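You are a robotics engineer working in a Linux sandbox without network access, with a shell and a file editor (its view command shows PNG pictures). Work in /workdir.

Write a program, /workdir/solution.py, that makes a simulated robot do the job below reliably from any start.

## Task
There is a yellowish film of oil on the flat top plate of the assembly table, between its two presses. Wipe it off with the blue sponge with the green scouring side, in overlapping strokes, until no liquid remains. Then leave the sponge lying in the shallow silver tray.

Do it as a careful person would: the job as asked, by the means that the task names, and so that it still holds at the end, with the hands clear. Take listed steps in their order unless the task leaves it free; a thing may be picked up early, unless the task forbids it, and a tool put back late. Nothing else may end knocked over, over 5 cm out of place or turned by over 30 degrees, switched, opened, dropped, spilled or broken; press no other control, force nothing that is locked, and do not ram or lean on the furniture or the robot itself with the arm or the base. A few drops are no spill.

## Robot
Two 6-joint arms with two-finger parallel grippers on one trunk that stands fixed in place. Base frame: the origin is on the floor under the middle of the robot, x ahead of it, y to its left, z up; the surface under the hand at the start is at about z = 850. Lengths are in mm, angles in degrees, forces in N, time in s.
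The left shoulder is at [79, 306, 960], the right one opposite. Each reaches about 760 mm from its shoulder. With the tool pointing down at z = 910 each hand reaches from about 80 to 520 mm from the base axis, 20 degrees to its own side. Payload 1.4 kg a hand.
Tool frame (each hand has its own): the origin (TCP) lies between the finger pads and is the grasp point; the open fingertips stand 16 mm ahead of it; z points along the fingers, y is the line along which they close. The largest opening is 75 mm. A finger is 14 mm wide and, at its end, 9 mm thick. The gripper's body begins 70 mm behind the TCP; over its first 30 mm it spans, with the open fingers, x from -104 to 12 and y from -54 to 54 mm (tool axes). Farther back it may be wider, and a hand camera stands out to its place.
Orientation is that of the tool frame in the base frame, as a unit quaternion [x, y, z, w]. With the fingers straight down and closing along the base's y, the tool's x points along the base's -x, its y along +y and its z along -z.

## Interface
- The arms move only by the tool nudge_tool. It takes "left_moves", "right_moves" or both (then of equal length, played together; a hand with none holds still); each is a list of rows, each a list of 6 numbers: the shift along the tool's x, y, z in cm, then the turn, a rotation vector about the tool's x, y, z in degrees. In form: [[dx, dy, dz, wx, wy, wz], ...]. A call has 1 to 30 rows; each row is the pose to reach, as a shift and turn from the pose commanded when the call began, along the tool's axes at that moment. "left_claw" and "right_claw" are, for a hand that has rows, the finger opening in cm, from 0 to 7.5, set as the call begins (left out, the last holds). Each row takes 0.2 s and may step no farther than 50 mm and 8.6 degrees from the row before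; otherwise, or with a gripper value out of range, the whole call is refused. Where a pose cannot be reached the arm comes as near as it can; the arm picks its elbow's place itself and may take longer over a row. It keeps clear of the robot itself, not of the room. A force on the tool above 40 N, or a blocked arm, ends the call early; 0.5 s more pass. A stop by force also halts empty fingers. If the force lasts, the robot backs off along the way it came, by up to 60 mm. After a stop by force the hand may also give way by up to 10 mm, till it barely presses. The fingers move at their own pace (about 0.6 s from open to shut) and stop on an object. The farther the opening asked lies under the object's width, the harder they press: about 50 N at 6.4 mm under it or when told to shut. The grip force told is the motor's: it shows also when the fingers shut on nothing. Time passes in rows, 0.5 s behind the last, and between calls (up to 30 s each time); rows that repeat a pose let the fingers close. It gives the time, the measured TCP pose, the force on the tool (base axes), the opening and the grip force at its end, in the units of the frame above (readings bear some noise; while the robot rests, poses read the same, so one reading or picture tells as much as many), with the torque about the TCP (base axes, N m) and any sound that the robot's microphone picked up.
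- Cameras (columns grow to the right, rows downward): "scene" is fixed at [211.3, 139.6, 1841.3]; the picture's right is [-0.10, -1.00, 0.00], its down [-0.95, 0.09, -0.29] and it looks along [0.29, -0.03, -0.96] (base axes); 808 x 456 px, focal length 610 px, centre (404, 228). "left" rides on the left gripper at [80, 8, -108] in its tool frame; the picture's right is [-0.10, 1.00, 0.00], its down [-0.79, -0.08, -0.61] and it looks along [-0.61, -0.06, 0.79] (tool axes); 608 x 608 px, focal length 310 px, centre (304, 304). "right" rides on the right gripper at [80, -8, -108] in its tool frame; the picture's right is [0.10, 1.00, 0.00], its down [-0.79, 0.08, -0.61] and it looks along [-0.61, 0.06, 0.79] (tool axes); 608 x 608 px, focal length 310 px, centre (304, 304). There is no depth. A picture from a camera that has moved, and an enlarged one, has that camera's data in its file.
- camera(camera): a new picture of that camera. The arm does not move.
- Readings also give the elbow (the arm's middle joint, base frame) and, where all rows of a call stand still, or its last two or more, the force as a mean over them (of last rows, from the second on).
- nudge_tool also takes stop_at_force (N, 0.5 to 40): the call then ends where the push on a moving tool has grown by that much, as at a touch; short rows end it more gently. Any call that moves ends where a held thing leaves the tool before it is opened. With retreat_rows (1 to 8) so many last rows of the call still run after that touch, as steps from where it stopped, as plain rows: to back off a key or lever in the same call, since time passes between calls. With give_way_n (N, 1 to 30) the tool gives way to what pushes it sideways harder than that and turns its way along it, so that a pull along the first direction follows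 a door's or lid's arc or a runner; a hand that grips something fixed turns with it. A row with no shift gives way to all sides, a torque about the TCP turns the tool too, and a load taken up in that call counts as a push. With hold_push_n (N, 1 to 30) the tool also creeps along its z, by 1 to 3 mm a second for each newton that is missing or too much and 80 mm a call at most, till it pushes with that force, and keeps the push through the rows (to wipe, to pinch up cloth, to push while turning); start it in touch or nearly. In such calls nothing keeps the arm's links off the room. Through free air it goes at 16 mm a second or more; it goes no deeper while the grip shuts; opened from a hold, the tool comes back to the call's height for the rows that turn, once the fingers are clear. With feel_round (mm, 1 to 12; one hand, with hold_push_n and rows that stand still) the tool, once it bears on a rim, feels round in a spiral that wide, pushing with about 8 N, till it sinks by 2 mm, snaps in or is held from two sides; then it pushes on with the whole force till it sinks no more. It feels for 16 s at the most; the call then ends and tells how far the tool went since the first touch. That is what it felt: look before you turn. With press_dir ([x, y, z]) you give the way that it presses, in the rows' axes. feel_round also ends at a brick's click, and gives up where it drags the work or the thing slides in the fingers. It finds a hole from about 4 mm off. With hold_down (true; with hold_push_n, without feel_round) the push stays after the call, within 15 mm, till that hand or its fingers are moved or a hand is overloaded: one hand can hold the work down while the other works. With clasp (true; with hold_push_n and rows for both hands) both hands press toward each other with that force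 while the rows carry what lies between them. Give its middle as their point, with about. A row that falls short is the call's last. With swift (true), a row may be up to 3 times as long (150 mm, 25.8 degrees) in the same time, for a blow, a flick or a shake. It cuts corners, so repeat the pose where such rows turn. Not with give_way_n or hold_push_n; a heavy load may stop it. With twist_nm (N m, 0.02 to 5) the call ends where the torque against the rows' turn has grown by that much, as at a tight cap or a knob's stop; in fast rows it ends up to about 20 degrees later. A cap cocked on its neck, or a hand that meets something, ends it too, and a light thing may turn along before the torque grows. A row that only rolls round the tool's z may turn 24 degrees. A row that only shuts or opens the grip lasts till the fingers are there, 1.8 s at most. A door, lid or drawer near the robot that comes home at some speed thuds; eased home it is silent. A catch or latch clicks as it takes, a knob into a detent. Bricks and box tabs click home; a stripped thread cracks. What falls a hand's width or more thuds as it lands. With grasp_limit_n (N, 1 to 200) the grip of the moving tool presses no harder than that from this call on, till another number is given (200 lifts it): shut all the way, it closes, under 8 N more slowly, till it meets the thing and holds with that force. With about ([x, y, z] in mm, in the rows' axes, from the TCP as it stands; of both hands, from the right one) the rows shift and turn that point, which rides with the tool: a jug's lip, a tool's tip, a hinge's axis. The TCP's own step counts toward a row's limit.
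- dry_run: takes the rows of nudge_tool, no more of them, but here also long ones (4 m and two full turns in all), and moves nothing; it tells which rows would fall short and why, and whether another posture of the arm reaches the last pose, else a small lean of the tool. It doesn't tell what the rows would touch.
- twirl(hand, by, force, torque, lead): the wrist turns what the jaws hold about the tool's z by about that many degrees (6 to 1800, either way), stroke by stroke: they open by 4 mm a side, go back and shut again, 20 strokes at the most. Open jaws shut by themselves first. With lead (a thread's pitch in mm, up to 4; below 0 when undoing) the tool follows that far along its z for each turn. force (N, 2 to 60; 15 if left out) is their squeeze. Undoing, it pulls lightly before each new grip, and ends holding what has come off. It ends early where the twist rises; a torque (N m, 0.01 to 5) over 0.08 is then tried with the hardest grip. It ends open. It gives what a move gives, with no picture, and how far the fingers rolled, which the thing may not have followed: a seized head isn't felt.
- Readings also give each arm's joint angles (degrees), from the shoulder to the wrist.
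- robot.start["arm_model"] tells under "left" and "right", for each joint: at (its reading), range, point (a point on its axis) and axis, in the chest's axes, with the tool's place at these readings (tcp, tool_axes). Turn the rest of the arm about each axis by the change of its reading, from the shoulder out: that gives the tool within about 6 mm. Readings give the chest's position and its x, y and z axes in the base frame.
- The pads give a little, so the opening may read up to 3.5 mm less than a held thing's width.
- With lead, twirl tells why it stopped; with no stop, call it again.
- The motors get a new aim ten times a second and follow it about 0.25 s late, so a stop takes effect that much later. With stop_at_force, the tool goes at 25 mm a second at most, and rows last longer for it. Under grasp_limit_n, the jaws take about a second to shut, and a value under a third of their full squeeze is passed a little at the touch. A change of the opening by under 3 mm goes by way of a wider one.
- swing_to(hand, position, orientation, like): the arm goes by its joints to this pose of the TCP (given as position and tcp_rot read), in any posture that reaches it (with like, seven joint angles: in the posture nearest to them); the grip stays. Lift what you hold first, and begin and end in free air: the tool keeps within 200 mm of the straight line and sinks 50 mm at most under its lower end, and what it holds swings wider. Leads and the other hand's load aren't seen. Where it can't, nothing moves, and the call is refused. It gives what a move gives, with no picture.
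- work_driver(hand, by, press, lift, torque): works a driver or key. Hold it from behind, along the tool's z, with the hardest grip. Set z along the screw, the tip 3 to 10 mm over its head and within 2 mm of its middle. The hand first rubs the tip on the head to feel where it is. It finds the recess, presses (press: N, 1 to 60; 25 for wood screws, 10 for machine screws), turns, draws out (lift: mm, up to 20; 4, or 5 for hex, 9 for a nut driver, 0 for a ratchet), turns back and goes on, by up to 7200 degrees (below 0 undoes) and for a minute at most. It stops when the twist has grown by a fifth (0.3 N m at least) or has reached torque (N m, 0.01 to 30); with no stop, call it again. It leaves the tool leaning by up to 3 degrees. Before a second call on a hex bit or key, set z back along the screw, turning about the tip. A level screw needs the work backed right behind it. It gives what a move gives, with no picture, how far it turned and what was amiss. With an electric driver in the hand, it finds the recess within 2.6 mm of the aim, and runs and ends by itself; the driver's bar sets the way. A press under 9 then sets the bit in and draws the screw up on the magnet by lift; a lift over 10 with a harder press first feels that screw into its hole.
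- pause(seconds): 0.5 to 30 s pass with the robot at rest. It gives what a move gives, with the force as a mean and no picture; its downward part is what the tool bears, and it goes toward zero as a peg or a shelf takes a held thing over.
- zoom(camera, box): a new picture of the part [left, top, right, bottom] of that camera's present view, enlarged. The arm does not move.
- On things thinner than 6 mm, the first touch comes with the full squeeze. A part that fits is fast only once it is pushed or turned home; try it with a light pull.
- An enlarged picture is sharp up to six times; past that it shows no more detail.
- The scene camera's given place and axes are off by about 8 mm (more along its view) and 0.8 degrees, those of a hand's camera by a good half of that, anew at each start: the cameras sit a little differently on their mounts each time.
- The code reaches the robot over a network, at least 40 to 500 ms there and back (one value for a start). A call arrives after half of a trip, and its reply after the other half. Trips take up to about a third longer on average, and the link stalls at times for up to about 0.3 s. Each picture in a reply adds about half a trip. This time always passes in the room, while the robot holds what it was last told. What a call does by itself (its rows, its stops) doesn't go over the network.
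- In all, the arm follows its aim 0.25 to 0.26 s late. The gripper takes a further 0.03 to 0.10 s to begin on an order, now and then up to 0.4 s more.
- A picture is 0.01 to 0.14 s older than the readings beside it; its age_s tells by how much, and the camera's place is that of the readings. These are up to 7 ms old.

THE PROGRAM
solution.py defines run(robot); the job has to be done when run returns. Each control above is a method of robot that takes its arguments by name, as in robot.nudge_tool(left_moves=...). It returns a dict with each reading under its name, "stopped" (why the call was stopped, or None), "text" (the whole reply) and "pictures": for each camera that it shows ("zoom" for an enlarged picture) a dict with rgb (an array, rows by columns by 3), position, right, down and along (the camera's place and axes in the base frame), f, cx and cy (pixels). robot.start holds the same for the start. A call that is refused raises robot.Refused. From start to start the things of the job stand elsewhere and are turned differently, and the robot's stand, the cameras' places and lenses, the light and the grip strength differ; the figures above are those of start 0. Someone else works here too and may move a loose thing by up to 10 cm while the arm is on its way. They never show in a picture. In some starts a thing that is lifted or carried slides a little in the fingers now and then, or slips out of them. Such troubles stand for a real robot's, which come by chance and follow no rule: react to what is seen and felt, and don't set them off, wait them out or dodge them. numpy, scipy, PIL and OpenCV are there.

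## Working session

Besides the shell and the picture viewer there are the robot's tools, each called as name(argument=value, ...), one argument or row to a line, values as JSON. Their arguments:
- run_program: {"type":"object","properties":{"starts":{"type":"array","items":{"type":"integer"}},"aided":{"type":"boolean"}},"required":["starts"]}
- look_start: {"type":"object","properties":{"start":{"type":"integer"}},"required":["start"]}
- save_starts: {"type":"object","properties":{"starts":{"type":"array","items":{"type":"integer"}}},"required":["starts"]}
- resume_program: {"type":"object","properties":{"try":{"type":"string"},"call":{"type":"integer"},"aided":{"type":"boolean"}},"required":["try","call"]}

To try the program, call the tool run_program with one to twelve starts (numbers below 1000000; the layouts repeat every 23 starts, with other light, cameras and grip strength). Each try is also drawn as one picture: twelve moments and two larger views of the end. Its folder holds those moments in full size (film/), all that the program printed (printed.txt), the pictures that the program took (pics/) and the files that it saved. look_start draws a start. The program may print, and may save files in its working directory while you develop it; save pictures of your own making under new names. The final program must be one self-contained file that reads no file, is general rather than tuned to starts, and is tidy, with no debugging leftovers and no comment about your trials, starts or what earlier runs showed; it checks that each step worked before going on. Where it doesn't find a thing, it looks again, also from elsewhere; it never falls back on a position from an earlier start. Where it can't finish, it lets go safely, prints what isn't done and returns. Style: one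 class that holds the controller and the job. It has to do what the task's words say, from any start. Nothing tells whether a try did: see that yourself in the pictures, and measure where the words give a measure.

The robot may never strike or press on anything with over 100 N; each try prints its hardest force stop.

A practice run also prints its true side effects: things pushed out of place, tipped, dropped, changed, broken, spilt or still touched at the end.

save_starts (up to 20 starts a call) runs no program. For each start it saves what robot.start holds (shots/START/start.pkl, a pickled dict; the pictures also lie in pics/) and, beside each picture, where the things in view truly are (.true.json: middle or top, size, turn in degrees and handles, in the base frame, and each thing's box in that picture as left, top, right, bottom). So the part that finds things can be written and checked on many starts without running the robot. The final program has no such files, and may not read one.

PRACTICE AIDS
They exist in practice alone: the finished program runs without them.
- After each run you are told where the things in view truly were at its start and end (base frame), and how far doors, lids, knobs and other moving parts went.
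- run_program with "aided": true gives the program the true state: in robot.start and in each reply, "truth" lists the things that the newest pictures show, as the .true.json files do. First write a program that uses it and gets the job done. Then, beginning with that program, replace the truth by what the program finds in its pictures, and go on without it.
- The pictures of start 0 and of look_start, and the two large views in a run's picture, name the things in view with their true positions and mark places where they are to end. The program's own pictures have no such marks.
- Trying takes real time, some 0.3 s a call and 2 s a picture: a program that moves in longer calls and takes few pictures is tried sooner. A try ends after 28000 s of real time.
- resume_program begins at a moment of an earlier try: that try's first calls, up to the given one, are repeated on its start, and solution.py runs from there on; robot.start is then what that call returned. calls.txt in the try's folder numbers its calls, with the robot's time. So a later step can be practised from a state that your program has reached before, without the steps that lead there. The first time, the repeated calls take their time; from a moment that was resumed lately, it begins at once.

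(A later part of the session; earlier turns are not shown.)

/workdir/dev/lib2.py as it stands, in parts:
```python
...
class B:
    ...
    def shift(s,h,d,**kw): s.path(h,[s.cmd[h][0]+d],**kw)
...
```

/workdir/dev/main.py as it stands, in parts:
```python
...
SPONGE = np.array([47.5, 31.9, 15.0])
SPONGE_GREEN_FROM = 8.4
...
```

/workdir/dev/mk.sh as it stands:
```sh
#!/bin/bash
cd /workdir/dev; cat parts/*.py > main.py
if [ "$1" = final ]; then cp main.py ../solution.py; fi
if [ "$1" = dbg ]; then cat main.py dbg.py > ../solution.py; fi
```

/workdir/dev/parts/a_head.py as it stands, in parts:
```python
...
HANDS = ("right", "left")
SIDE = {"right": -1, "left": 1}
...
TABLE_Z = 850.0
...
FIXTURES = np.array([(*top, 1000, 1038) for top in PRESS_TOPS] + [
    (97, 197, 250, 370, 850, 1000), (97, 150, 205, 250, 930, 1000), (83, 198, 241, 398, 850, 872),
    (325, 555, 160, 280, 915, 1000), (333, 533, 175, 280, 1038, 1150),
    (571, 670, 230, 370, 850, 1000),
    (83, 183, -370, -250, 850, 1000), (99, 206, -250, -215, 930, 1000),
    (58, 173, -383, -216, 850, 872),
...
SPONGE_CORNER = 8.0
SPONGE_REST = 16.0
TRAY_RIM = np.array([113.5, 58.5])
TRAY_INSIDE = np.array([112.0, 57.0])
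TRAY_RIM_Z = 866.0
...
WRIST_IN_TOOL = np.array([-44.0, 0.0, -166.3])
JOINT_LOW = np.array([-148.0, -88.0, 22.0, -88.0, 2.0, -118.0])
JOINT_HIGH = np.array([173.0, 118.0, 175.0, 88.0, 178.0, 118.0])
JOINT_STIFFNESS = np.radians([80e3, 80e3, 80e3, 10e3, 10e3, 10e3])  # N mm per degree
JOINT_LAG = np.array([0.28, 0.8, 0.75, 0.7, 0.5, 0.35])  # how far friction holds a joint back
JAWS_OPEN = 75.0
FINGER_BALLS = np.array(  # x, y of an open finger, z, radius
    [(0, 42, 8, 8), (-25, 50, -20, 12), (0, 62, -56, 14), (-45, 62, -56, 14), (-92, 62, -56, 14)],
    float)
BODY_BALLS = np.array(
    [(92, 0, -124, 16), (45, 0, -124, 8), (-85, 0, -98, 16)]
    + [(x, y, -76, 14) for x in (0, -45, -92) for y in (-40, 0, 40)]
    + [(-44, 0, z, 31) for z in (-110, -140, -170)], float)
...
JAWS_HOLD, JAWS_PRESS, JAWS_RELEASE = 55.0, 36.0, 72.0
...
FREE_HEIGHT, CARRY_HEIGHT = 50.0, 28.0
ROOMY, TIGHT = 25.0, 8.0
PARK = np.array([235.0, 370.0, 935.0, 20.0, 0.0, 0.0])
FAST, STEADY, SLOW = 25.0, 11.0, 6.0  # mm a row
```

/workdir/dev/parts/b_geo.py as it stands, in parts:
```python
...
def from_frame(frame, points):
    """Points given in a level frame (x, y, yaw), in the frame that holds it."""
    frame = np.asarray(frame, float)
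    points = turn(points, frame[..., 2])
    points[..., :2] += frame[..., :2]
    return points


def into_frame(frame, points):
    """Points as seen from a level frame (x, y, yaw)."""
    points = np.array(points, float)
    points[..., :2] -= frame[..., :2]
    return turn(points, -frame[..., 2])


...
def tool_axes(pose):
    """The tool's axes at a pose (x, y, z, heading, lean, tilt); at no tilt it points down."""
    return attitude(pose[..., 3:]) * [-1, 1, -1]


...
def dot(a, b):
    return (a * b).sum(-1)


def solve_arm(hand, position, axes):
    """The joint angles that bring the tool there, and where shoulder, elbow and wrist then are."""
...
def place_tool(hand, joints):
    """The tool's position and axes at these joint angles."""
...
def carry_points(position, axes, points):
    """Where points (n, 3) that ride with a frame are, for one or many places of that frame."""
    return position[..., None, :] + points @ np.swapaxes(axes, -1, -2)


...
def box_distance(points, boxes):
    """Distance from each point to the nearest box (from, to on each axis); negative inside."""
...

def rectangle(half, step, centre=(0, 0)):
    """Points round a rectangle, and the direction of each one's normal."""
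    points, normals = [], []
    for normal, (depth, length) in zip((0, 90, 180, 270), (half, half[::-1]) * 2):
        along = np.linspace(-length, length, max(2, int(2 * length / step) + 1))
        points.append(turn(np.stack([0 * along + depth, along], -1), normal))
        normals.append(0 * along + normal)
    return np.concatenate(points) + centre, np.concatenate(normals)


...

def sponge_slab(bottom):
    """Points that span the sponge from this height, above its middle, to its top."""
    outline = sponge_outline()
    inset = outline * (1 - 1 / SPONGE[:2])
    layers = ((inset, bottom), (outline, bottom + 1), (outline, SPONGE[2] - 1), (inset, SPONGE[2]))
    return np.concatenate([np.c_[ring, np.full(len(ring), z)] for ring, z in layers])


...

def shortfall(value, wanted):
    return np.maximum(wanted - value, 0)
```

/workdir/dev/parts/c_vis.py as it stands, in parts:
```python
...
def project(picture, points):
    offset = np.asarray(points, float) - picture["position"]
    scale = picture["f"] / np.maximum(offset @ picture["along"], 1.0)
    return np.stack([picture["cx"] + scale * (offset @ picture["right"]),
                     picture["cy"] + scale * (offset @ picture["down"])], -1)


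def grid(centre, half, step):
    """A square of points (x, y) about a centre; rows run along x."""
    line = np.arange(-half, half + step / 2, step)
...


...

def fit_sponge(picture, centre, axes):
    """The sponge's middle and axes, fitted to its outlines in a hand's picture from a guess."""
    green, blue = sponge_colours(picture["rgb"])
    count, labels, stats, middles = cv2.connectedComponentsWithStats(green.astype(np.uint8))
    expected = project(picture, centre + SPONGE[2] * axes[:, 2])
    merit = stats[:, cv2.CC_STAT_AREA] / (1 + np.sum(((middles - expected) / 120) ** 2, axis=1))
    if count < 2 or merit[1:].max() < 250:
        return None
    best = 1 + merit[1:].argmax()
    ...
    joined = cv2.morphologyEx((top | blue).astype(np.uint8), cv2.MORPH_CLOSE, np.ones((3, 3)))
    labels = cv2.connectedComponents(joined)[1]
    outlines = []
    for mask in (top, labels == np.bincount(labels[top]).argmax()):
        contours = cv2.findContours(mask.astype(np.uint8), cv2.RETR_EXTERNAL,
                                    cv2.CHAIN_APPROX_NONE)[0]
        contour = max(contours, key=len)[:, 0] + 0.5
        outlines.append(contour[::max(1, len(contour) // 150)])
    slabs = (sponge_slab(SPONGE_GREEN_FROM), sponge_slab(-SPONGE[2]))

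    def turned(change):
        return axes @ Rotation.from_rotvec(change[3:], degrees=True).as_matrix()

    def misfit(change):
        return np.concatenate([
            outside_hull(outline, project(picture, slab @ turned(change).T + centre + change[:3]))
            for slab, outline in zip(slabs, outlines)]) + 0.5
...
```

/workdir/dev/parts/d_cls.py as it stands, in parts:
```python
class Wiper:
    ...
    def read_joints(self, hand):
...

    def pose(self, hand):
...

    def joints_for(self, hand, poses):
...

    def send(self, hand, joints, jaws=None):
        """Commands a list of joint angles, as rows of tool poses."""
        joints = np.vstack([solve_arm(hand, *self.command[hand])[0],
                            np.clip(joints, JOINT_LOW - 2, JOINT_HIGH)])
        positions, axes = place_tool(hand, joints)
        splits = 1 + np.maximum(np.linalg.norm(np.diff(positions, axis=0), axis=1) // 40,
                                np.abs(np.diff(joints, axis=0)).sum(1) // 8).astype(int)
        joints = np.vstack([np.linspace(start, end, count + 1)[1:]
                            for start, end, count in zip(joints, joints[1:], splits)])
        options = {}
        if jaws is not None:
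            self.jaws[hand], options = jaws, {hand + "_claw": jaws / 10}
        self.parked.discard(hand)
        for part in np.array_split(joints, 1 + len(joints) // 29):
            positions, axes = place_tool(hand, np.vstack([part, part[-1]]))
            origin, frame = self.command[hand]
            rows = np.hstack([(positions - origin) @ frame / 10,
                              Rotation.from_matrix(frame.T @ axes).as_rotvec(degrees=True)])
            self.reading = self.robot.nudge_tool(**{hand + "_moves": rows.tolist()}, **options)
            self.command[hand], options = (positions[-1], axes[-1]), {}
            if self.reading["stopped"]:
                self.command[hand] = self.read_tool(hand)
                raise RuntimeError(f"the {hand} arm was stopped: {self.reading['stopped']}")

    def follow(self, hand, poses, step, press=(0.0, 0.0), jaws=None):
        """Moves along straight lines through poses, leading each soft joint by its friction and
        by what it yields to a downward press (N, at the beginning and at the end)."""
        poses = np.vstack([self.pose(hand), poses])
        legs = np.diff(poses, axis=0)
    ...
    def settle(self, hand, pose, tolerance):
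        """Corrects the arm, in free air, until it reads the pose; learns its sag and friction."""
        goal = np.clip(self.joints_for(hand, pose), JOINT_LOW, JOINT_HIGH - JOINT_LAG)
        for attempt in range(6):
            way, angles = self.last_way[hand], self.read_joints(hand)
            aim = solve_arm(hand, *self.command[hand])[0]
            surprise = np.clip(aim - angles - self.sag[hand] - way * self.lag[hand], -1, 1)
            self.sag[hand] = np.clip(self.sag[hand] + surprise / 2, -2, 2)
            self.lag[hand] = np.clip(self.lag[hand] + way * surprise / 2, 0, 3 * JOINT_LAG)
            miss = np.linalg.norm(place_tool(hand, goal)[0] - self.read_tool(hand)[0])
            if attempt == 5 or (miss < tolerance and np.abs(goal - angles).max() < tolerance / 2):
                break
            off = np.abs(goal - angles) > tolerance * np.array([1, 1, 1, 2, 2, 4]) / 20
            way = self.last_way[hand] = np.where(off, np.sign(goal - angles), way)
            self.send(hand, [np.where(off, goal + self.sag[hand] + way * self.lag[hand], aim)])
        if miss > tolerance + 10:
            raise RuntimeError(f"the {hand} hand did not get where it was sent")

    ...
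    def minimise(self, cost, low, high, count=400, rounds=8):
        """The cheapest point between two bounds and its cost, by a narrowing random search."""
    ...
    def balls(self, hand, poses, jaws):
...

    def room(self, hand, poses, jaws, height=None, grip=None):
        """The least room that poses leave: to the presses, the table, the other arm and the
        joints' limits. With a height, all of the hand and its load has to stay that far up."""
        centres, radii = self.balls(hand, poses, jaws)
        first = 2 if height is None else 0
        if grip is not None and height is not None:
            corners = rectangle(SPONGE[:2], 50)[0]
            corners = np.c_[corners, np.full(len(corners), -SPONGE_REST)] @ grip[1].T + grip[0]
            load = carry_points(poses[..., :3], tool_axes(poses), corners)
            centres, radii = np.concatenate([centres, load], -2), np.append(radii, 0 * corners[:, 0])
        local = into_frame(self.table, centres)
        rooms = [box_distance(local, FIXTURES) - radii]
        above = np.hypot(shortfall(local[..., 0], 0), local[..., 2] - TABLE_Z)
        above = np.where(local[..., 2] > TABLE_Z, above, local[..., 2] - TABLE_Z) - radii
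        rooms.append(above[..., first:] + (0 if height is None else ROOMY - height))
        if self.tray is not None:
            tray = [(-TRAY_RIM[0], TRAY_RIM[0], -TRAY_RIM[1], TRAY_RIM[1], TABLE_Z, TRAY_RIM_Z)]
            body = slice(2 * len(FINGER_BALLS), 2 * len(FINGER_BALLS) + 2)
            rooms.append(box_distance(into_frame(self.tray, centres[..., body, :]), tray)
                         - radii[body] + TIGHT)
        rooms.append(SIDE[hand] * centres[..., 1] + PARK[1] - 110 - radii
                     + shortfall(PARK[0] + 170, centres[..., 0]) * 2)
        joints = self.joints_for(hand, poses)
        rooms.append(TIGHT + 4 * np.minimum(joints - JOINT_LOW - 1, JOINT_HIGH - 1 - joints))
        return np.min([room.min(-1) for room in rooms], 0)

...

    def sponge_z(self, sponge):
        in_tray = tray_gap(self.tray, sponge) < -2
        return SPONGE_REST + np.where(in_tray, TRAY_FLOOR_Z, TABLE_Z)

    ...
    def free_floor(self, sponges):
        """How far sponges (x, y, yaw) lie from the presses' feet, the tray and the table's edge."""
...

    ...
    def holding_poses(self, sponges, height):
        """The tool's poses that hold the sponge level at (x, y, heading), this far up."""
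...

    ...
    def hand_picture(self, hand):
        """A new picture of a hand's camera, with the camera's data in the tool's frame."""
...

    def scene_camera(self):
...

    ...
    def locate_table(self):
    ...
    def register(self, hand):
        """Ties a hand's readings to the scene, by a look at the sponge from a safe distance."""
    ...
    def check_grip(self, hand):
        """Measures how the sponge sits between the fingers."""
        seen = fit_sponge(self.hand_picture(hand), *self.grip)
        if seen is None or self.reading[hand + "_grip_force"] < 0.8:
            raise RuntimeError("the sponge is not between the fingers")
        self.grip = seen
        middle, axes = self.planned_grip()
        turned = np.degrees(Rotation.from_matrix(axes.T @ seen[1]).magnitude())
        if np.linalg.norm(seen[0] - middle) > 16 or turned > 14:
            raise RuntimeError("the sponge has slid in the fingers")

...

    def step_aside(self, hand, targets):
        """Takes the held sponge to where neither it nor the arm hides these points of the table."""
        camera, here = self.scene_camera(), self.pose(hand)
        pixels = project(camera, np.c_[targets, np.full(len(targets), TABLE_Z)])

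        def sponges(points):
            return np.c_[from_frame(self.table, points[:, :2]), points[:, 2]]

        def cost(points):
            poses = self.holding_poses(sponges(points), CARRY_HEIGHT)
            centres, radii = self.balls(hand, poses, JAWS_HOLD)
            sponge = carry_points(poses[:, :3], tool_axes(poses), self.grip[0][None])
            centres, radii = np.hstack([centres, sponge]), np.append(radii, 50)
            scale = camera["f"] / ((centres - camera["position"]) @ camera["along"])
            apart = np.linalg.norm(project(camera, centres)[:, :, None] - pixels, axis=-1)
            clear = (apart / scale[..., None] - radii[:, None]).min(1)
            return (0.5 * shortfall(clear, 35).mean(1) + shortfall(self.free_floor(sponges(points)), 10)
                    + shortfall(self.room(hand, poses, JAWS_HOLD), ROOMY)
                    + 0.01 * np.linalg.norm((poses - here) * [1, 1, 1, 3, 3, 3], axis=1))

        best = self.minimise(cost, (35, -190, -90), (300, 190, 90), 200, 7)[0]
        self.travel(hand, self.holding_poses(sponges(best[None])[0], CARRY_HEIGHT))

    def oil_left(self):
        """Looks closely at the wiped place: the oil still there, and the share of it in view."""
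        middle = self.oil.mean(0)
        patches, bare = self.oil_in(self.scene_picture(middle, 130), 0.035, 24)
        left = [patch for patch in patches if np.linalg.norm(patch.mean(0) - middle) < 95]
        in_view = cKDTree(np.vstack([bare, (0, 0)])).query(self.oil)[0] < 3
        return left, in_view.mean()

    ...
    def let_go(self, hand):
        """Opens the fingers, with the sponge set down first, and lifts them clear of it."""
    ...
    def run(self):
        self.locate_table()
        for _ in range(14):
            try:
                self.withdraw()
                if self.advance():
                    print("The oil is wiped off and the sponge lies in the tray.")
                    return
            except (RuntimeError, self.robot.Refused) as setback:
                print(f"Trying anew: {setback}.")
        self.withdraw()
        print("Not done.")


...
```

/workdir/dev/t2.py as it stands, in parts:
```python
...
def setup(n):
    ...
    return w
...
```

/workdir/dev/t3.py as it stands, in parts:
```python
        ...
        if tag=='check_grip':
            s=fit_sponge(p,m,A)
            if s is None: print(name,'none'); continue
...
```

View /workdir/dev/a.png

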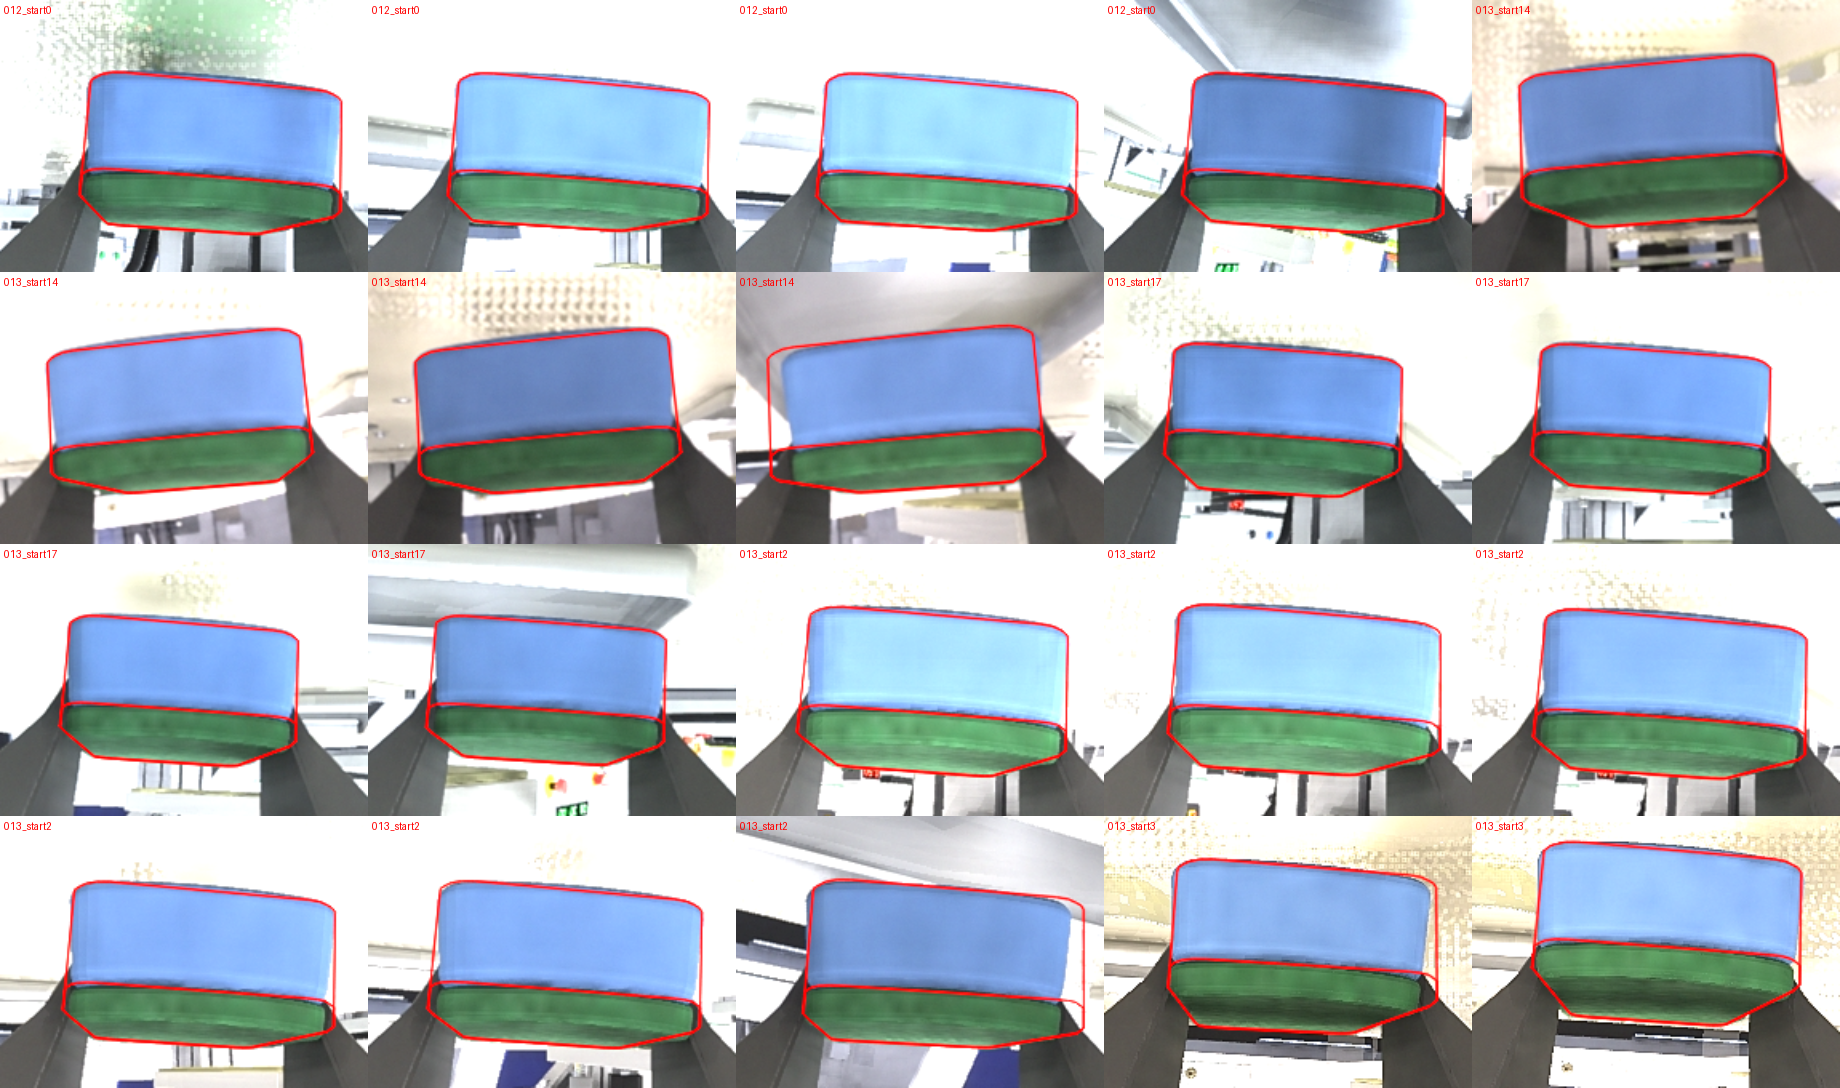

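```bash
cd /workdir/dev; python - <<'EOF'
s=open('parts/b_geo.py').read()
s=s.replace('''def sponge_slab(bottom):
    """Points that span the sponge from this height, above its middle, to its top."""''','''def sponge_slab(bottom, pinch=0.0):
    """Points that span the sponge from this height, above its middle, to its top. Fingers that
    hold it pinch its near end narrower, most of all at the top."""''')
s=s.replace('''    return np.concatenate([np.c_[ring, np.full(len(ring), z)] for ring, z in layers])''','''    points = np.concatenate([np.c_[ring, np.full(len(ring), z)] for ring, z in layers])
    points[:, 1] *= 1 - pinch * (points[:, 0] < 0) * (0.6 + 0.4 * points[:, 2] / SPONGE[2])
    return points''')
open('parts/b_geo.py','w').write(s)
s=open('parts/c_vis.py').read()
s=s.replace('def fit_sponge(picture, centre, axes):','def fit_sponge(picture, centre, axes, pinch=0.0):')
s=s.replace('(sponge_slab(SPONGE_GREEN_FROM), sponge_slab(-SPONGE[2]))','(sponge_slab(SPONGE_GREEN_FROM, pinch), sponge_slab(-SPONGE[2], pinch))')
open('parts/c_vis.py','w').write(s)
EOF
./mk.sh; for p in 0.04 0.07 0.1; do echo pinch $p; sed "s/fit_sponge(p,m,A)/fit_sponge(p,m,A,$p)/" t3.py > t4.py; python t4.py 012 013 | grep -v sight | cut -c1-125 | awk '{print}' | sed -n '1,4p;5,8p;9p;12p;15p;18,19p;24p'; done; python t2.py
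```

```text
pinch 0.04
012_start0  104 off [ 3.9  0.9 -1.8] rot [ 0.  -0.1  0.7] believed-true [-8.9 -8.1 -0.2] yaw 1.1 top-c 17.0
012_start0  145 off [ 3.9  0.  -2.1] rot [-1.2 -0.3 -0.3] believed-true [ -5.3 -10.6  -5.4] yaw 1.1 top-c 17.0
012_start0  150 off [ 3.5 -0.  -2.9] rot [-0.9 -0.6 -0.6] believed-true [-5.6 -9.5 -5.9] yaw 1.9 top-c 16.0
012_start0  166 off [ 3.5  0.6 -1.9] rot [-0.2  0.2 -0.2] believed-true [ -8.3 -10.7  -1.9] yaw -1.5 top-c 22.0
013_start14  141 off [-0.1 -0.6 -0.2] rot [-0.3 -0.2  1. ] believed-true [-16.2   3.2   1.2] yaw -0.1 top-c 16.0
013_start14  223 off [ 0.5  0.4 -1.5] rot [ 1.8 -0.3 -1.2] believed-true [-10.4   9.7   1.7] yaw 3.4 top-c 19.0
013_start14  227 off [ 0.8  0.1 -1.4] rot [ 1.1 -0.4 -1.1] believed-true [-9.8  9.   1.3] yaw -0.9 top-c 18.0
013_start14  243 off [-1.2  0.2 -1.2] rot [ 1.5  0.1 -1.3] believed-true [-11.6  10.3   0.5] yaw 3.1 top-c 18.0
013_start17  139 off [4.4 0.5 0.7] rot [-0.4 -0.6  1.1] believed-true [ 2.2 17.5 -0.1] yaw 0.3 top-c 17.0
013_start17  196 off [ 3.7  0.9 -0.1] rot [ 0.4 -0.8 -0.3] believed-true [10.7 16.9  6.1] yaw -1.3 top-c 19.0
013_start2  274 off [ 0.8  0.5 -1. ] rot [-0.4 -0.3  0.9] believed-true [-10.  -10.3   0.4] yaw -0.3 top-c 17.0
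013_start2  326 off [ 0.4 -0.2 -1.5] rot [-1.6 -0.8  0.2] believed-true [-11.1 -11.1   2.5] yaw -4.1 top-c 23.0
013_start3  139 off [ 2.5  0.1 -0.2] rot [-0.6 -0.8  0.7] believed-true [  7.3 -22.8   1.4] yaw -0.9 top-c 17.0
013_start3  313 off [-1.3  0.5 -2.6] rot [ 0.4 -0.1 -1.5] believed-true [ 11.  -29.5   3.9] yaw 0.6 top-c 17.0
pinch 0.07
012_start0  104 off [ 2.2  0.7 -1.6] rot [ 0.2 -0.2  0.5] believed-true [-9.5 -9.8 -0. ] yaw 1.4 top-c 17.0
012_start0  145 off [ 2.1 -0.1 -1.9] rot [-0.8 -0.2 -0.5] believed-true [ -7.  -11.4  -5.2] yaw 1.5 top-c 17.0
012_start0  150 off [ 1.9 -0.1 -2.7] rot [-0.4 -0.5 -0.8] believed-true [ -7.2 -10.2  -5.6] yaw 2.4 top-c 16.0
012_start0  166 off [ 2.2  0.5 -1.8] rot [ 0.1  0.2 -0.3] believed-true [ -8.6 -11.9  -1.9] yaw -1.2 top-c 22.0
013_start14  141 off [-1.9 -0.7  0. ] rot [-0.5  0.1  0.8] believed-true [-17.3   4.7   1.4] yaw -0.3 top-c 16.0
013_start14  223 off [-1.8  0.3 -1.2] rot [ 1.4 -0.4 -1.4] believed-true [-12.6   9.3   1.8] yaw 3.0 top-c 19.0
013_start14  227 off [-1.3  0.2 -1. ] rot [ 1.1 -0.5 -1.3] believed-true [-11.9   8.7   1.4] yaw -1.0 top-c 18.0
013_start14  243 off [-2.6  0.3 -0.9] rot [ 1.2 -0.1 -1.5] believed-true [-13.    9.9   0.6] yaw 2.8 top-c 18.0
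013_start17  139 off [3.  0.5 0.9] rot [-0.4 -0.7  1. ] believed-true [ 1.4 16.3  0.1] yaw 0.3 top-c 17.0
013_start17  196 off [2.7 1.  0. ] rot [ 0.4 -0.9 -0.4] believed-true [10.1 16.1  6.1] yaw -1.3 top-c 19.0
013_start2  274 off [-0.7  0.3 -0.8] rot [-0.3 -0.3  0.8] believed-true [-10.8 -11.4   0.6] yaw -0.2 top-c 17.0
013_start2  326 off [-0.8 -0.4 -1.3] rot [-1.3 -0.5  0.1] believed-true [-12.2 -11.5   2.5] yaw -3.8 top-c 23.0
013_start3  139 off [ 1.1 -0.1  0. ] rot [-0.3 -0.5  0.5] believed-true [  5.9 -22.9   1.6] yaw -0.6 top-c 17.0
013_start3  313 off [-3.3  0.4 -2.3] rot [ 0.6 -0.1 -1.7] believed-true [  9.  -29.8   4. ] yaw 0.8 top-c 17.0
pinch 0.1
012_start0  104 off [ 0.1  0.5 -1.3] rot [ 0.4 -0.2  0.4] believed-true [-10.1 -11.7   0.2] yaw 1.5 top-c 17.0
012_start0  145 off [-0.  -0.2 -1.6] rot [-0.5 -0.2 -0.6] believed-true [ -8.9 -12.2  -4.8] yaw 1.8 top-c 17.0
012_start0  150 off [-0.3 -0.2 -2.4] rot [-0.2 -0.6 -1. ] believed-true [ -9.2 -11.   -5.4] yaw 2.5 top-c 16.0
012_start0  166 off [ 0.1  0.3 -1.5] rot [ 0.1  0.2 -0.5] believed-true [ -9.  -14.   -1.7] yaw -1.2 top-c 22.0
013_start14  141 off [-3.3 -0.6  0.2] rot [-0.8  0.   0.7] believed-true [-18.1   5.9   1.6] yaw -0.7 top-c 16.0
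013_start14  223 off [-3.5  0.4 -0.9] rot [ 1.  -0.5 -1.5] believed-true [-14.3   9.    1.9] yaw 2.6 top-c 19.0
013_start14  227 off [-2.8  0.3 -0.8] rot [ 1.  -0.6 -1.5] believed-true [-13.4   8.5   1.5] yaw -1.1 top-c 18.0
013_start14  243 off [-4.6  0.4 -0.6] rot [ 1.  -0.3 -1.7] believed-true [-15.    9.2   0.7] yaw 2.6 top-c 18.0
013_start17  139 off [0.8 0.5 1.2] rot [-0.2 -0.8  0.7] believed-true [ 0.1 14.5  0.5] yaw 0.5 top-c 17.0
013_start17  196 off [0.1 0.7 0.4] rot [ 0.1 -0.9 -0.7] believed-true [ 9.  13.6  6.2] yaw -1.7 top-c 19.0
013_start2  274 off [-2.7  0.2 -0.6] rot [-0.1 -0.3  0.6] believed-true [-12.  -13.    0.8] yaw -0.0 top-c 17.0
013_start2  326 off [-3.  -0.3 -1. ] rot [-0.5 -0.6 -0.1] believed-true [-14.3 -12.    2.5] yaw -3.0 top-c 23.0
013_start3  139 off [-0.8 -0.2  0.4] rot [-0.2 -0.7  0.3] believed-true [  4.  -22.8   2. ] yaw -0.5 top-c 17.0
013_start3  313 off [-4.9  0.1 -1.9] rot [ 0.4 -0.  -1.9] believed-true [  7.3 -30.2   4.2] yaw 0.6 top-c 17.0
 0 r price   4/  6 margin 18 room [26. 26.] ang [ 77. -11.   4.] | grasp  32  | strokes head -0 n 8 len [168. 168. 168. 168.] room 31 | 0.9s
 1 r price   0/  6 margin 22 room [33. 26.] ang [51.  0.  0.] | grasp  28  | strokes head -0 n 8 len [168. 168. 168. 168.] room 27 | 0.9s
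 2 r price  10/2934 margin  9 room [20. 17.] ang [7. 6. 9.] | grasp  12 drag r 8 room 28 from [494. -66.  90.] by [-62. -43. -29.] | strokes head -0 n 8 len [168. 168. 168. 168.] room 43 | 2.9s
 3 r price   5/  2 margin  9 room [29. 37.] ang [-1.  0. -0.] | grasp -1427 drag r 8 room 28 from [497. 127.  79.] by [-73. -49.  36.] | strokes head -5 n 8 len [170. 170. 170. 149.] room 15 | 3.0s
 4 r price   5/  7 margin  9 room [60. 36.] ang [ 4. -1.  0.] | grasp -22 drag r 7 room 30 from [483.  86.  96.] by [-61. -56.  23.] | strokes head -0 n 8 len [168. 168. 168. 168.] room 27 | 2.9s
 5 r price   2/ 79 margin 22 room [25. 26.] ang [9. 6. 1.] | grasp   2 drag r 2 room 33 from [442. -23.  89.] by [-28. -31.  10.] | strokes head -0 n 8 len [168. 168. 168. 168.] room 35 | 3.0s
 6 r price   6/ 44 margin  9 room [27. 33.] ang [ 3. -1.  2.] | grasp -898 drag r 10 room 28 from [527.  36.  93.] by [-138.  -31.  -74.] | strokes head -0 n 8 len [168. 168. 168. 168.] room 35 | 2.9s
 7 r price   5/  7 margin  9 room [41. 36.] ang [ 4. -0.  0.] | grasp  32  | strokes head -10 n 8 len [171. 171. 167. 171.] room 15 | 0.9s
 8 r price   6/200 margin  9 room [31. 34.] ang [26. -1.  1.] | grasp -19 drag r 4 room 33 from [448. -21.  90.] by [-35. -51.  17.] | strokes head -0 n 8 len [168. 168. 168. 168.] room 35 | 2.9s
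 9 r price   5/  5 margin 14 room [26. 25.] ang [80. -9. -6.] | grasp  29  | strokes head -0 n 8 len [168. 168. 168. 168.] room 27 | 0.9s
10 r price   6/614 margin 11 room [25. 25.] ang [ 28. -11.   2.] | grasp -1372 drag r 14 room 20 from [545.  78.  68.] by [-113.  -14.  -74.] | strokes head -0 n 8 len [168. 168. 168. 168.] room 35 | 3.0s
11 r price   8/2957 margin  9 room [25. 24.] ang [-19.   6.   7.] | grasp   7 drag r 3 room 33 from [583.  17.  71.] by [-31. -28.   6.] | strokes head -0 n 8 len [168. 168. 168. 168.] room 42 | 3.0s
12 r price   2/ 13 margin 22 room [25. 25.] ang [32. -7.  1.] | grasp -730 drag l 5 room 33 from [566.  61.  30.] by [-118.   -4.  -61.] | strokes head -0 n 8 len [168. 168. 168. 168.] room 31 | 2.9s
13 r price   2/ 14 margin 22 room [27. 25.] ang [54. -9. -3.] | grasp -10 drag r 4 room 37 from [341. 120.  33.] by [ 17. -67.  44.] | strokes head -0 n 8 len [168. 168. 168. 168.] room 27 | 3.0s
14 l price  12/  0 margin 23 room [25. 30.] ang [12.  0. -0.] | grasp -28 drag r 4 room 33 from [511. 126.  78.] by [-42. -49.  27.] | strokes head -0 n 8 len [168. 168. 168. 168.] room 43 | 3.0s
15 r price   5/ 11 margin 22 room [27. 27.] ang [ 70. -17.   7.] | grasp -23 drag r 8 room 27 from [527.  38.  93.] by [-86. -53.  29.] | strokes head -0 n 8 len [168. 168. 168. 168.] room 35 | 3.0s
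16 l price   7/  0 margin 25 room [36. 28.] ang [-30.   0.  -0.] | grasp -20 drag r 4 room 33 from [460. 133.  84.] by [-34. -56.  23.] | strokes head -0 n 8 len [168. 168. 168. 168.] room 40 | 3.1s
17 r price  12/ 20 margin  9 room [17. 17.] ang [57. -6.  9.] | grasp -326 drag r 6 room 33 from [511.  29.  91.] by [-93. -37. -60.] | strokes head -0 n 8 len [168. 168. 168. 168.] room 35 | 3.0s
18 r price   0/ 96 margin 23 room [45. 36.] ang [18.  0. -0.] | grasp   7 drag r 2 room 34 from [558.  23.  83.] by [-52. -23.  16.] | strokes head -0 n 8 len [168. 168. 168. 168.] room 39 | 3.0s
19 r price   5/  0 margin 21 room [26. 34.] ang [-41.  18.   4.] | grasp -17 drag r 3 room 34 from [455.  82.  84.] by [-39. -40.  12.] | strokes head -0 n 8 len [168. 168. 168. 168.] room 31 | 3.1s
20 r price   1/  0 margin 22 room [31. 29.] ang [-5.  1.  2.] | grasp -152 drag r 3 room 34 from [447. 172.  82.] by [-38. -37.  22.] | strokes head 5 n 8 len [170. 170. 170. 170.] room 26 | 3.0s
21 r price   7/738 margin  9 room [32. 27.] ang [31. -4.  5.] | grasp  10 drag r 7 room 28 from [442.  47.  73.] by [-24. -55. -11.] | strokes head -0 n 8 len [168. 168. 168. 168.] room 35 | 3.0s
22 r price   8/  6 margin 17 room [24. 25.] ang [ 64. -22.   9.] | grasp -89 drag r 2 room 42 from [488. 127.  73.] by [-24. -28.  12.] | strokes head -0 n 8 len [168. 168. 168. 168.] room 31 | 3.0s
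```

```bash
cd /workdir/dev; python - <<'EOF'
def sub(path, old, new, count=1):
    s=open(path).read(); assert s.count(old)>=1,(path,old); open(path,'w').write(s.replace(old,new) if count==0 else s.replace(old,new,count))
A,B,C,D=['parts/'+n for n in('a_head.py','b_geo.py','c_vis.py','d_cls.py')]
sub(A,'SPONGE_REST = 16.0\n','SPONGE_REST = 16.0\nSPONGE_PINCH = 0.065\n')
sub(A,'JOINT_LOW = np.array([-148.0, -88.0, 22.0, -88.0, 2.0, -118.0])\nJOINT_HIGH = np.array([173.0, 118.0, 175.0, 88.0, 178.0, 118.0])',
 'JOINT_LOW = np.array([-146.0, -86.0, 22.0, -86.0, 4.0, -116.0])\nJOINT_HIGH = np.array([171.0, 116.0, 173.0, 86.0, 176.0, 116.0])\nJOINT_SPARE = 1.8  # how far a command may go beyond these\nTRUNK = np.array([-200.0, 115.0, -420.0, 420.0, 0.0, 975.0])\nUPPER_ARM_RADIUS = 42.0')
sub(A,'PARK = np.array([235.0, 370.0, 935.0, 20.0, 0.0, 0.0])\n','NEAREST, WIDEST = 210.0, 380.0  # bounds for the hands, ahead and to the side\n')
sub(B,'''def rectangle(half''','''def segment_distance(points, start, end):
    """Distance from each of some points (n, 3) to a line segment, for one or many segments."""
    offsets, line = points - start[..., None, :], (end - start)[..., None, :]
    along = np.clip(dot(offsets, line) / dot(line, line), 0, 1)
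    return np.linalg.norm(offsets - along[..., None] * line, axis=-1)


def rectangle(half''')
sub(D,'np.clip(joints, JOINT_LOW - 2, JOINT_HIGH)])','np.clip(joints, JOINT_LOW - JOINT_SPARE, JOINT_HIGH + JOINT_SPARE)])')
sub(D,'''                raise RuntimeError(f"the {hand} arm was stopped: {self.reading['stopped']}")
''','''                raise RuntimeError(f"the {hand} arm was stopped: {self.reading['stopped']}")
            if "out of reach" in self.reading["text"]:
                lead = self.sag[hand] + self.last_way[hand] * self.lag[hand]
                self.command[hand] = place_tool(hand, self.read_joints(hand) + lead)
                raise RuntimeError(f"the {hand} arm fell short")
''')
sub(D,'goal = np.clip(self.joints_for(hand, pose), JOINT_LOW, JOINT_HIGH - JOINT_LAG)','goal = np.clip(self.joints_for(hand, pose), JOINT_LOW, JOINT_HIGH)')
s=open(D).read()
a=s.index('    def room(self'); b=s.index('    def sponge_z(')
s=s[:a]+'''    def robot_room(self, hand, poses, centres, radii):
        """The least room that an arm's balls leave to the rest of the robot and to joint limits."""
        other, = set(HANDS) - {hand}
        around, sizes = self.balls(other, self.pose(other), self.jaws[other])
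        box = np.stack([(around.T - sizes).min(1), (around.T + sizes).max(1)], -1).ravel()
        joints = self.joints_for(hand, poses)
        shoulder, elbow = solve_arm(hand, poses[..., :3] - self.shift[hand], tool_axes(poses))[1][:2]
        count = 2 * len(FINGER_BALLS) + len(BODY_BALLS)
        tool = centres[..., :count, :] - self.shift[hand]
        own = np.minimum(segment_distance(tool, shoulder, elbow) - UPPER_ARM_RADIUS,
                         box_distance(tool, [TRUNK]))
        rooms = (box_distance(centres, [box]) - radii, own - radii[:count] + TIGHT,
                 TIGHT + 4 * np.minimum(joints - JOINT_LOW - 1, JOINT_HIGH - joints))
        return np.min([room.min(-1) for room in rooms], 0)

    def room(self, hand, poses, jaws, height=None, grip=None):
        """The least room that poses leave: to the presses, the table, the tray and the robot.
        With a height, all of the hand and its load has to stay that far up."""
        centres, radii = self.balls(hand, poses, jaws)
        rooms = [self.robot_room(hand, poses, centres, radii)[..., None]]
        if grip is not None:
            corners = rectangle(SPONGE[:2], 50)[0]
            corners = np.c_[corners, np.full(len(corners), -SPONGE_REST)] @ grip[1].T + grip[0]
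            load = carry_points(poses[..., :3], tool_axes(poses), corners)
            centres, radii = np.concatenate([centres, load], -2), np.append(radii, 0 * corners[:, 0])
        local = into_frame(self.table, centres)
        rooms.append(box_distance(local, FIXTURES) - radii)
        above = np.hypot(shortfall(local[..., 0], 0), local[..., 2] - TABLE_Z)
        above = np.where(local[..., 2] > TABLE_Z, above, local[..., 2] - TABLE_Z) - radii
        rooms.append(above[..., 2:] if height is None else above + ROOMY - height)
        if self.tray is not None:
            tray = [(-TRAY_RIM[0], TRAY_RIM[0], -TRAY_RIM[1], TRAY_RIM[1], TABLE_Z, TRAY_RIM_Z)]
            camera = slice(2 * len(FINGER_BALLS), 2 * len(FINGER_BALLS) + 2)
            rooms.append(box_distance(into_frame(self.tray, centres[..., camera, :]), tray)
                         - radii[camera] + TIGHT)
        return np.min([room.min(-1) for room in rooms], 0)

    def hiding(self, hand, poses, targets):
        """How much an arm at these poses, with its load, is in the way of the scene camera's view
        of some points of the table."""
        camera = self.scene_camera()
        centres, radii = self.balls(hand, poses, self.jaws[hand])
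        if self.grip is not None:
            sponge = carry_points(poses[:, :3], tool_axes(poses), self.grip[0][None])
            centres, radii = np.hstack([centres, sponge]), np.append(radii, 50)
        pixels = project(camera, np.c_[targets, np.full(len(targets), TABLE_Z)])
        scale = camera["f"] / ((centres - camera["position"]) @ camera["along"])
        apart = np.linalg.norm(project(camera, centres)[:, :, None] - pixels, axis=-1)
        return shortfall((apart / scale[..., None] - radii[:, None]).min(1), 35).mean(1)

    def travel(self, hand, goal, tolerance=4.0, jaws=None):
        """Goes to a pose round the presses; a held sponge stays low and over the table."""
        start, holding = self.pose(hand), self.grip is not None
        height = CARRY_HEIGHT if holding else FREE_HEIGHT
        wanted = ROOMY if hand in self.registered else 2 * ROOMY
        spread = np.array([110, 110, 20, 35, 12, 12] if holding else [150, 150, 70, 45, 15, 25])
        parts, widest = np.linspace(0, 1, 9)[1:, None], max(abs(start[1]), WIDEST)

        def route(detours):
            ends = np.zeros((len(detours), 1, 6))
            poses = np.linspace(start, goal, 4) + np.hstack([ends, detours.reshape(-1, 2, 6), ends])
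            poses[:, 1:3, :2] = np.clip(poses[:, 1:3, :2], (NEAREST, -widest), (np.inf, widest))
            legs = np.diff(poses, axis=1)
            return poses[:, :-1, None] + parts * legs[:, :, None], effort(legs)

        def cost(detours):
            samples, lengths = route(detours)
            room = self.room(hand, samples, self.jaws[hand], height + ROOMY - wanted, self.grip)
            trouble = (shortfall(room, wanted) / 5) ** 2
            if holding:
                trouble += (shortfall(into_frame(self.table, samples[..., :2])[..., 0], 15) / 5) ** 2
            return dot(lengths, 1 + trouble.mean(-1))

        least = min(self.room(hand, np.array([start, goal]), self.jaws[hand]).min() - 4, TIGHT)
        for scale in (1.0, 1.5, 2.0):
            detour, limits = np.zeros(12), scale * np.tile(spread, 2)
            if scale > 1 or cost(detour[None])[0] > 1.3 * effort(goal - start):
                detour = self.minimise(cost, -limits, limits, 72, 10)[0]
            samples = route(detour[None])[0][0]
            if self.room(hand, samples, self.jaws[hand]).min() > least:
                self.follow(hand, samples[:, -1], STEADY if holding else FAST, jaws=jaws)
                self.settle(hand, goal, tolerance)
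                return
        raise RuntimeError(f"there is no free way for the {hand} hand")

    def work_area(self):
        return from_frame(self.table, grid((240, 0), 200, 50).reshape(-1, 2))

    def park(self, hand):
        """Takes an empty hand off the table and out of the scene camera's view of it."""
        here = self.pose(hand)

        def poses(points):
            return np.insert(points, 4, 0, axis=-1) * [1, SIDE[hand], 1, SIDE[hand], 1, 1]

        def cost(points):
            room = self.room(hand, poses(points), JAWS_OPEN, FREE_HEIGHT - 2 * ROOMY)
            return (shortfall(room, 3 * ROOMY) + 20 * self.hiding(hand, poses(points), self.work_area())
                    + 0.02 * effort(poses(points) - here) + 0.1 * (points[:, 0] - points[:, 1]))

        best = self.minimise(cost, (NEAREST, 120, 925, -70, 0), (340, WIDEST, 1000, 40, 30), 96, 7)[0]
        self.travel(hand, poses(best), 15.0)
        position, axes = self.command[hand]
        self.reading = self.robot.swing_to(
            hand=hand, position=position.tolist(), like=self.reading[hand + "_joint angles"],
            orientation=Rotation.from_matrix(axes).as_quat().tolist())
        self.parked.add(hand)

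'''+s[b:]
a=s.index('    def step_aside('); b=s.index('    def oil_left(')
s=s[:a]+'''    def step_aside(self, hand, targets):
        """Takes the held sponge to where neither it nor the arm hides these points of the table."""
        here = self.pose(hand)

        def plan(points):
            sponges = np.c_[from_frame(self.table, points[:, :2]), points[:, 2]]
            return sponges, self.holding_poses(sponges, CARRY_HEIGHT)

        def cost(points):
            sponges, poses = plan(points)
            return (0.5 * self.hiding(hand, poses, targets) + shortfall(self.free_floor(sponges), 10)
                    + shortfall(self.room(hand, poses, JAWS_HOLD), ROOMY) + 0.01 * effort(poses - here))

        best = self.minimise(cost, (35, -190, -90), (300, 190, 90), 200, 7)[0]
        self.travel(hand, plan(best[None])[1][0])

'''+s[b:]
s=s.replace('fit_sponge(self.hand_picture(hand), *self.grip)','fit_sponge(self.hand_picture(hand), *self.grip, SPONGE_PINCH)')
s=s.replace('''        self.locate_table()
        for _ in range(14):''','''        self.locate_table()
        self.parked = {hand for hand in HANDS
                       if self.hiding(hand, self.pose(hand)[None], self.work_area()) < 0.2}
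        for _ in range(14):''')
open(D,'w').write(s)
sub(B,'''def shortfall(''','''def effort(moves):
    """The size of moves between poses, with a degree counted as three millimetres."""
    return np.linalg.norm(moves * [1, 1, 1, 3, 3, 3], axis=-1)


def shortfall(''')
EOF
./mk.sh; cat > t5.py <<'EOF'
from t2 import *
class R(Wiper):
    pass
def sim(w):
    st={h:w.pose(h) for h in HANDS}; w.pose=lambda h: st[h].copy(); w.log=[]
    def follow(h,poses,step,press=None,jaws=None):
        P=np.vstack([st[h],poses]); S=np.concatenate([np.linspace(a,b,12) for a,b in zip(P,P[1:])]); w.log.append('%.0f'%w.room(h,S[6:],w.jaws[h]).min()); st[h]=P[-1]
    w.follow=follow; w.settle=lambda *a:None; w.robot.swing_to=lambda **k:w.reading
    return st
if __name__=='__main__':
  for n in range(23):
    w=setup(n); st=sim(w); t=time.time(); out=''
    hid={h:w.hiding(h,w.pose(h)[None],w.work_area())[0] for h in HANDS}
    try:
      for h in HANDS:
        if hid[h]>=.2: w.let_go(h); w.park(h); out+=' %s %s room %.0f hide %.1f'%(h[0],st[h],w.room(h,st[h],75),w.hiding(h,st[h][None],w.work_area())[0])
      w.sight=lambda h:(np.zeros(3),np.eye(3)); w.locate_sponge=lambda:True; w.log.append('|')
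      w.let_go('right'); w.register('right'); h='right'; out+=' | %s room %.0f hide %.1f'%(st[h],w.room(h,st[h],75),w.hiding(h,st[h][None],w.work_area())[0])
    except RuntimeError as e: out+=str(e)
    print(n,'hid %.1f %.1f'%tuple(hid.values()),out,' '.join(w.log),'%.0fs'%(time.time()-t))
EOF
python t5.py
```

```text
0 hid 7.3 0.0  r [ 210. -380.  983.   11.    0.   22.] room 76 hide 0.0 | [ 215. -380.  959.   13.    0.   12.] room 75 hide 0.0 -11 35 | 53 43 1s
1 hid 12.1 0.0  r [ 210. -380.  987.   12.    0.   25.] room 76 hide 0.0 | [ 210. -380.  978.   12.    0.   18.] room 75 hide 0.0 -14 24 | 49 53 2s
2 hid 9.1 0.0  r [ 210. -380.  983.   11.    0.   22.] room 76 hide 0.0 | [ 223. -380.  970.   23.    0.   18.] room 75 hide 0.0 11 49 | 50 70 1s
3 hid 0.0 0.0  | [ 222. -380.  988.   12.    0.   21.] room 78 hide 0.0 | 2 44 51 2s
4 hid 8.5 0.0  r [ 210. -380.  987.   12.    0.   25.] room 76 hide 0.0 | [ 210. -380.  978.   12.    0.   18.] room 75 hide 0.0 -8 28 | 50 50 2s
5 hid 11.3 0.0  r [ 211. -380.  979.   13.    0.   21.] room 76 hide 0.0 | [ 210. -380.  983.   12.    0.   23.] room 76 hide 0.0 37 50 | 62 43 2s
6 hid 7.2 0.0  r [ 212. -380.  978.   13.    0.   21.] room 75 hide 0.0 | [ 227. -380.  974.   28.    0.   21.] room 75 hide 0.0 1 57 | 47 44 1s
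7 hid 0.1 0.0  | [ 210. -380.  990.   12.    0.   26.] room 75 hide 0.0 | 54 58 46 0s
8 hid 14.1 0.0  r [ 210. -380.  982.   12.    0.   23.] room 75 hide 0.0 | [ 210. -380.  984.   12.    0.   23.] room 75 hide 0.0 37 53 | 41 42 1s
9 hid 8.1 0.0  r [ 210. -380.  987.   12.    0.   25.] room 76 hide 0.0 | [ 210. -380.  982.   12.    0.   22.] room 75 hide 0.0 -10 26 | 51 51 2s
10 hid 0.0 0.0  | [ 228. -380.  945.   27.    0.    5.] room 77 hide 0.0 | 53 50 58 1s
11 hid 0.0 0.0  | [ 210. -380.  990.   12.    0.   26.] room 75 hide 0.0 | 68 53 65 0s
12 hid 8.4 0.0  r [ 210. -380.  983.   11.    0.   22.] room 76 hide 0.0 | [ 228. -380.  986.   17.    0.   23.] room 79 hide 0.0 -13 32 | 51 50 2s
13 hid 9.3 0.0  r [ 210. -380.  987.   12.    0.   25.] room 76 hide 0.0 | [ 210. -380.  978.   12.    0.   19.] room 76 hide 0.0 -11 26 | 55 57 2s
14 hid 0.0 0.0  | [ 213. -380.  942.   16.    0.    0.] room 75 hide 0.0 | 46 51 53 1s
15 hid 7.6 0.0  r [ 212. -380.  978.   13.    0.   21.] room 75 hide 0.0 | [ 224. -380.  959.   25.    0.   12.] room 75 hide 0.0 2 49 | 41 53 2s
16 hid 0.0 0.0  | [ 223. -380.  971.   25.    0.   17.] room 75 hide 0.0 | 2 44 54 2s
17 hid 7.6 0.0  r [ 212. -380.  978.   13.    0.   21.] room 75 hide 0.0 | [ 210. -380.  993.   10.    0.   26.] room 75 hide 0.0 0 52 | 50 56 1s
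18 hid 0.5 0.0  r [ 210. -380.  977.   11.    0.   19.] room 75 hide 0.0 | [ 219. -380.  959.   20.    0.    9.] room 76 hide 0.0 54 49 | 50 61 1s
19 hid 7.7 0.0  r [ 210. -380.  983.   11.    0.   22.] room 76 hide 0.0 | [ 213. -380.  980.   13.    0.   19.] room 75 hide 0.0 -11 29 | 48 52 1s
20 hid 0.0 0.0  | [ 217. -380.  981.   16.    0.   23.] room 75 hide 0.0 | -39 40 49 2s
21 hid 5.6 0.0  r [ 212. -380.  978.   13.    0.   21.] room 75 hide 0.0 | [ 221. -380.  973.   19.    0.   15.] room 76 hide 0.0 1 60 | 51 58 1s
22 hid 0.0 0.1  | [ 214. -380.  944.   18.    0.    0.] room 75 hide 0.0 | 46 50 60 1s
```

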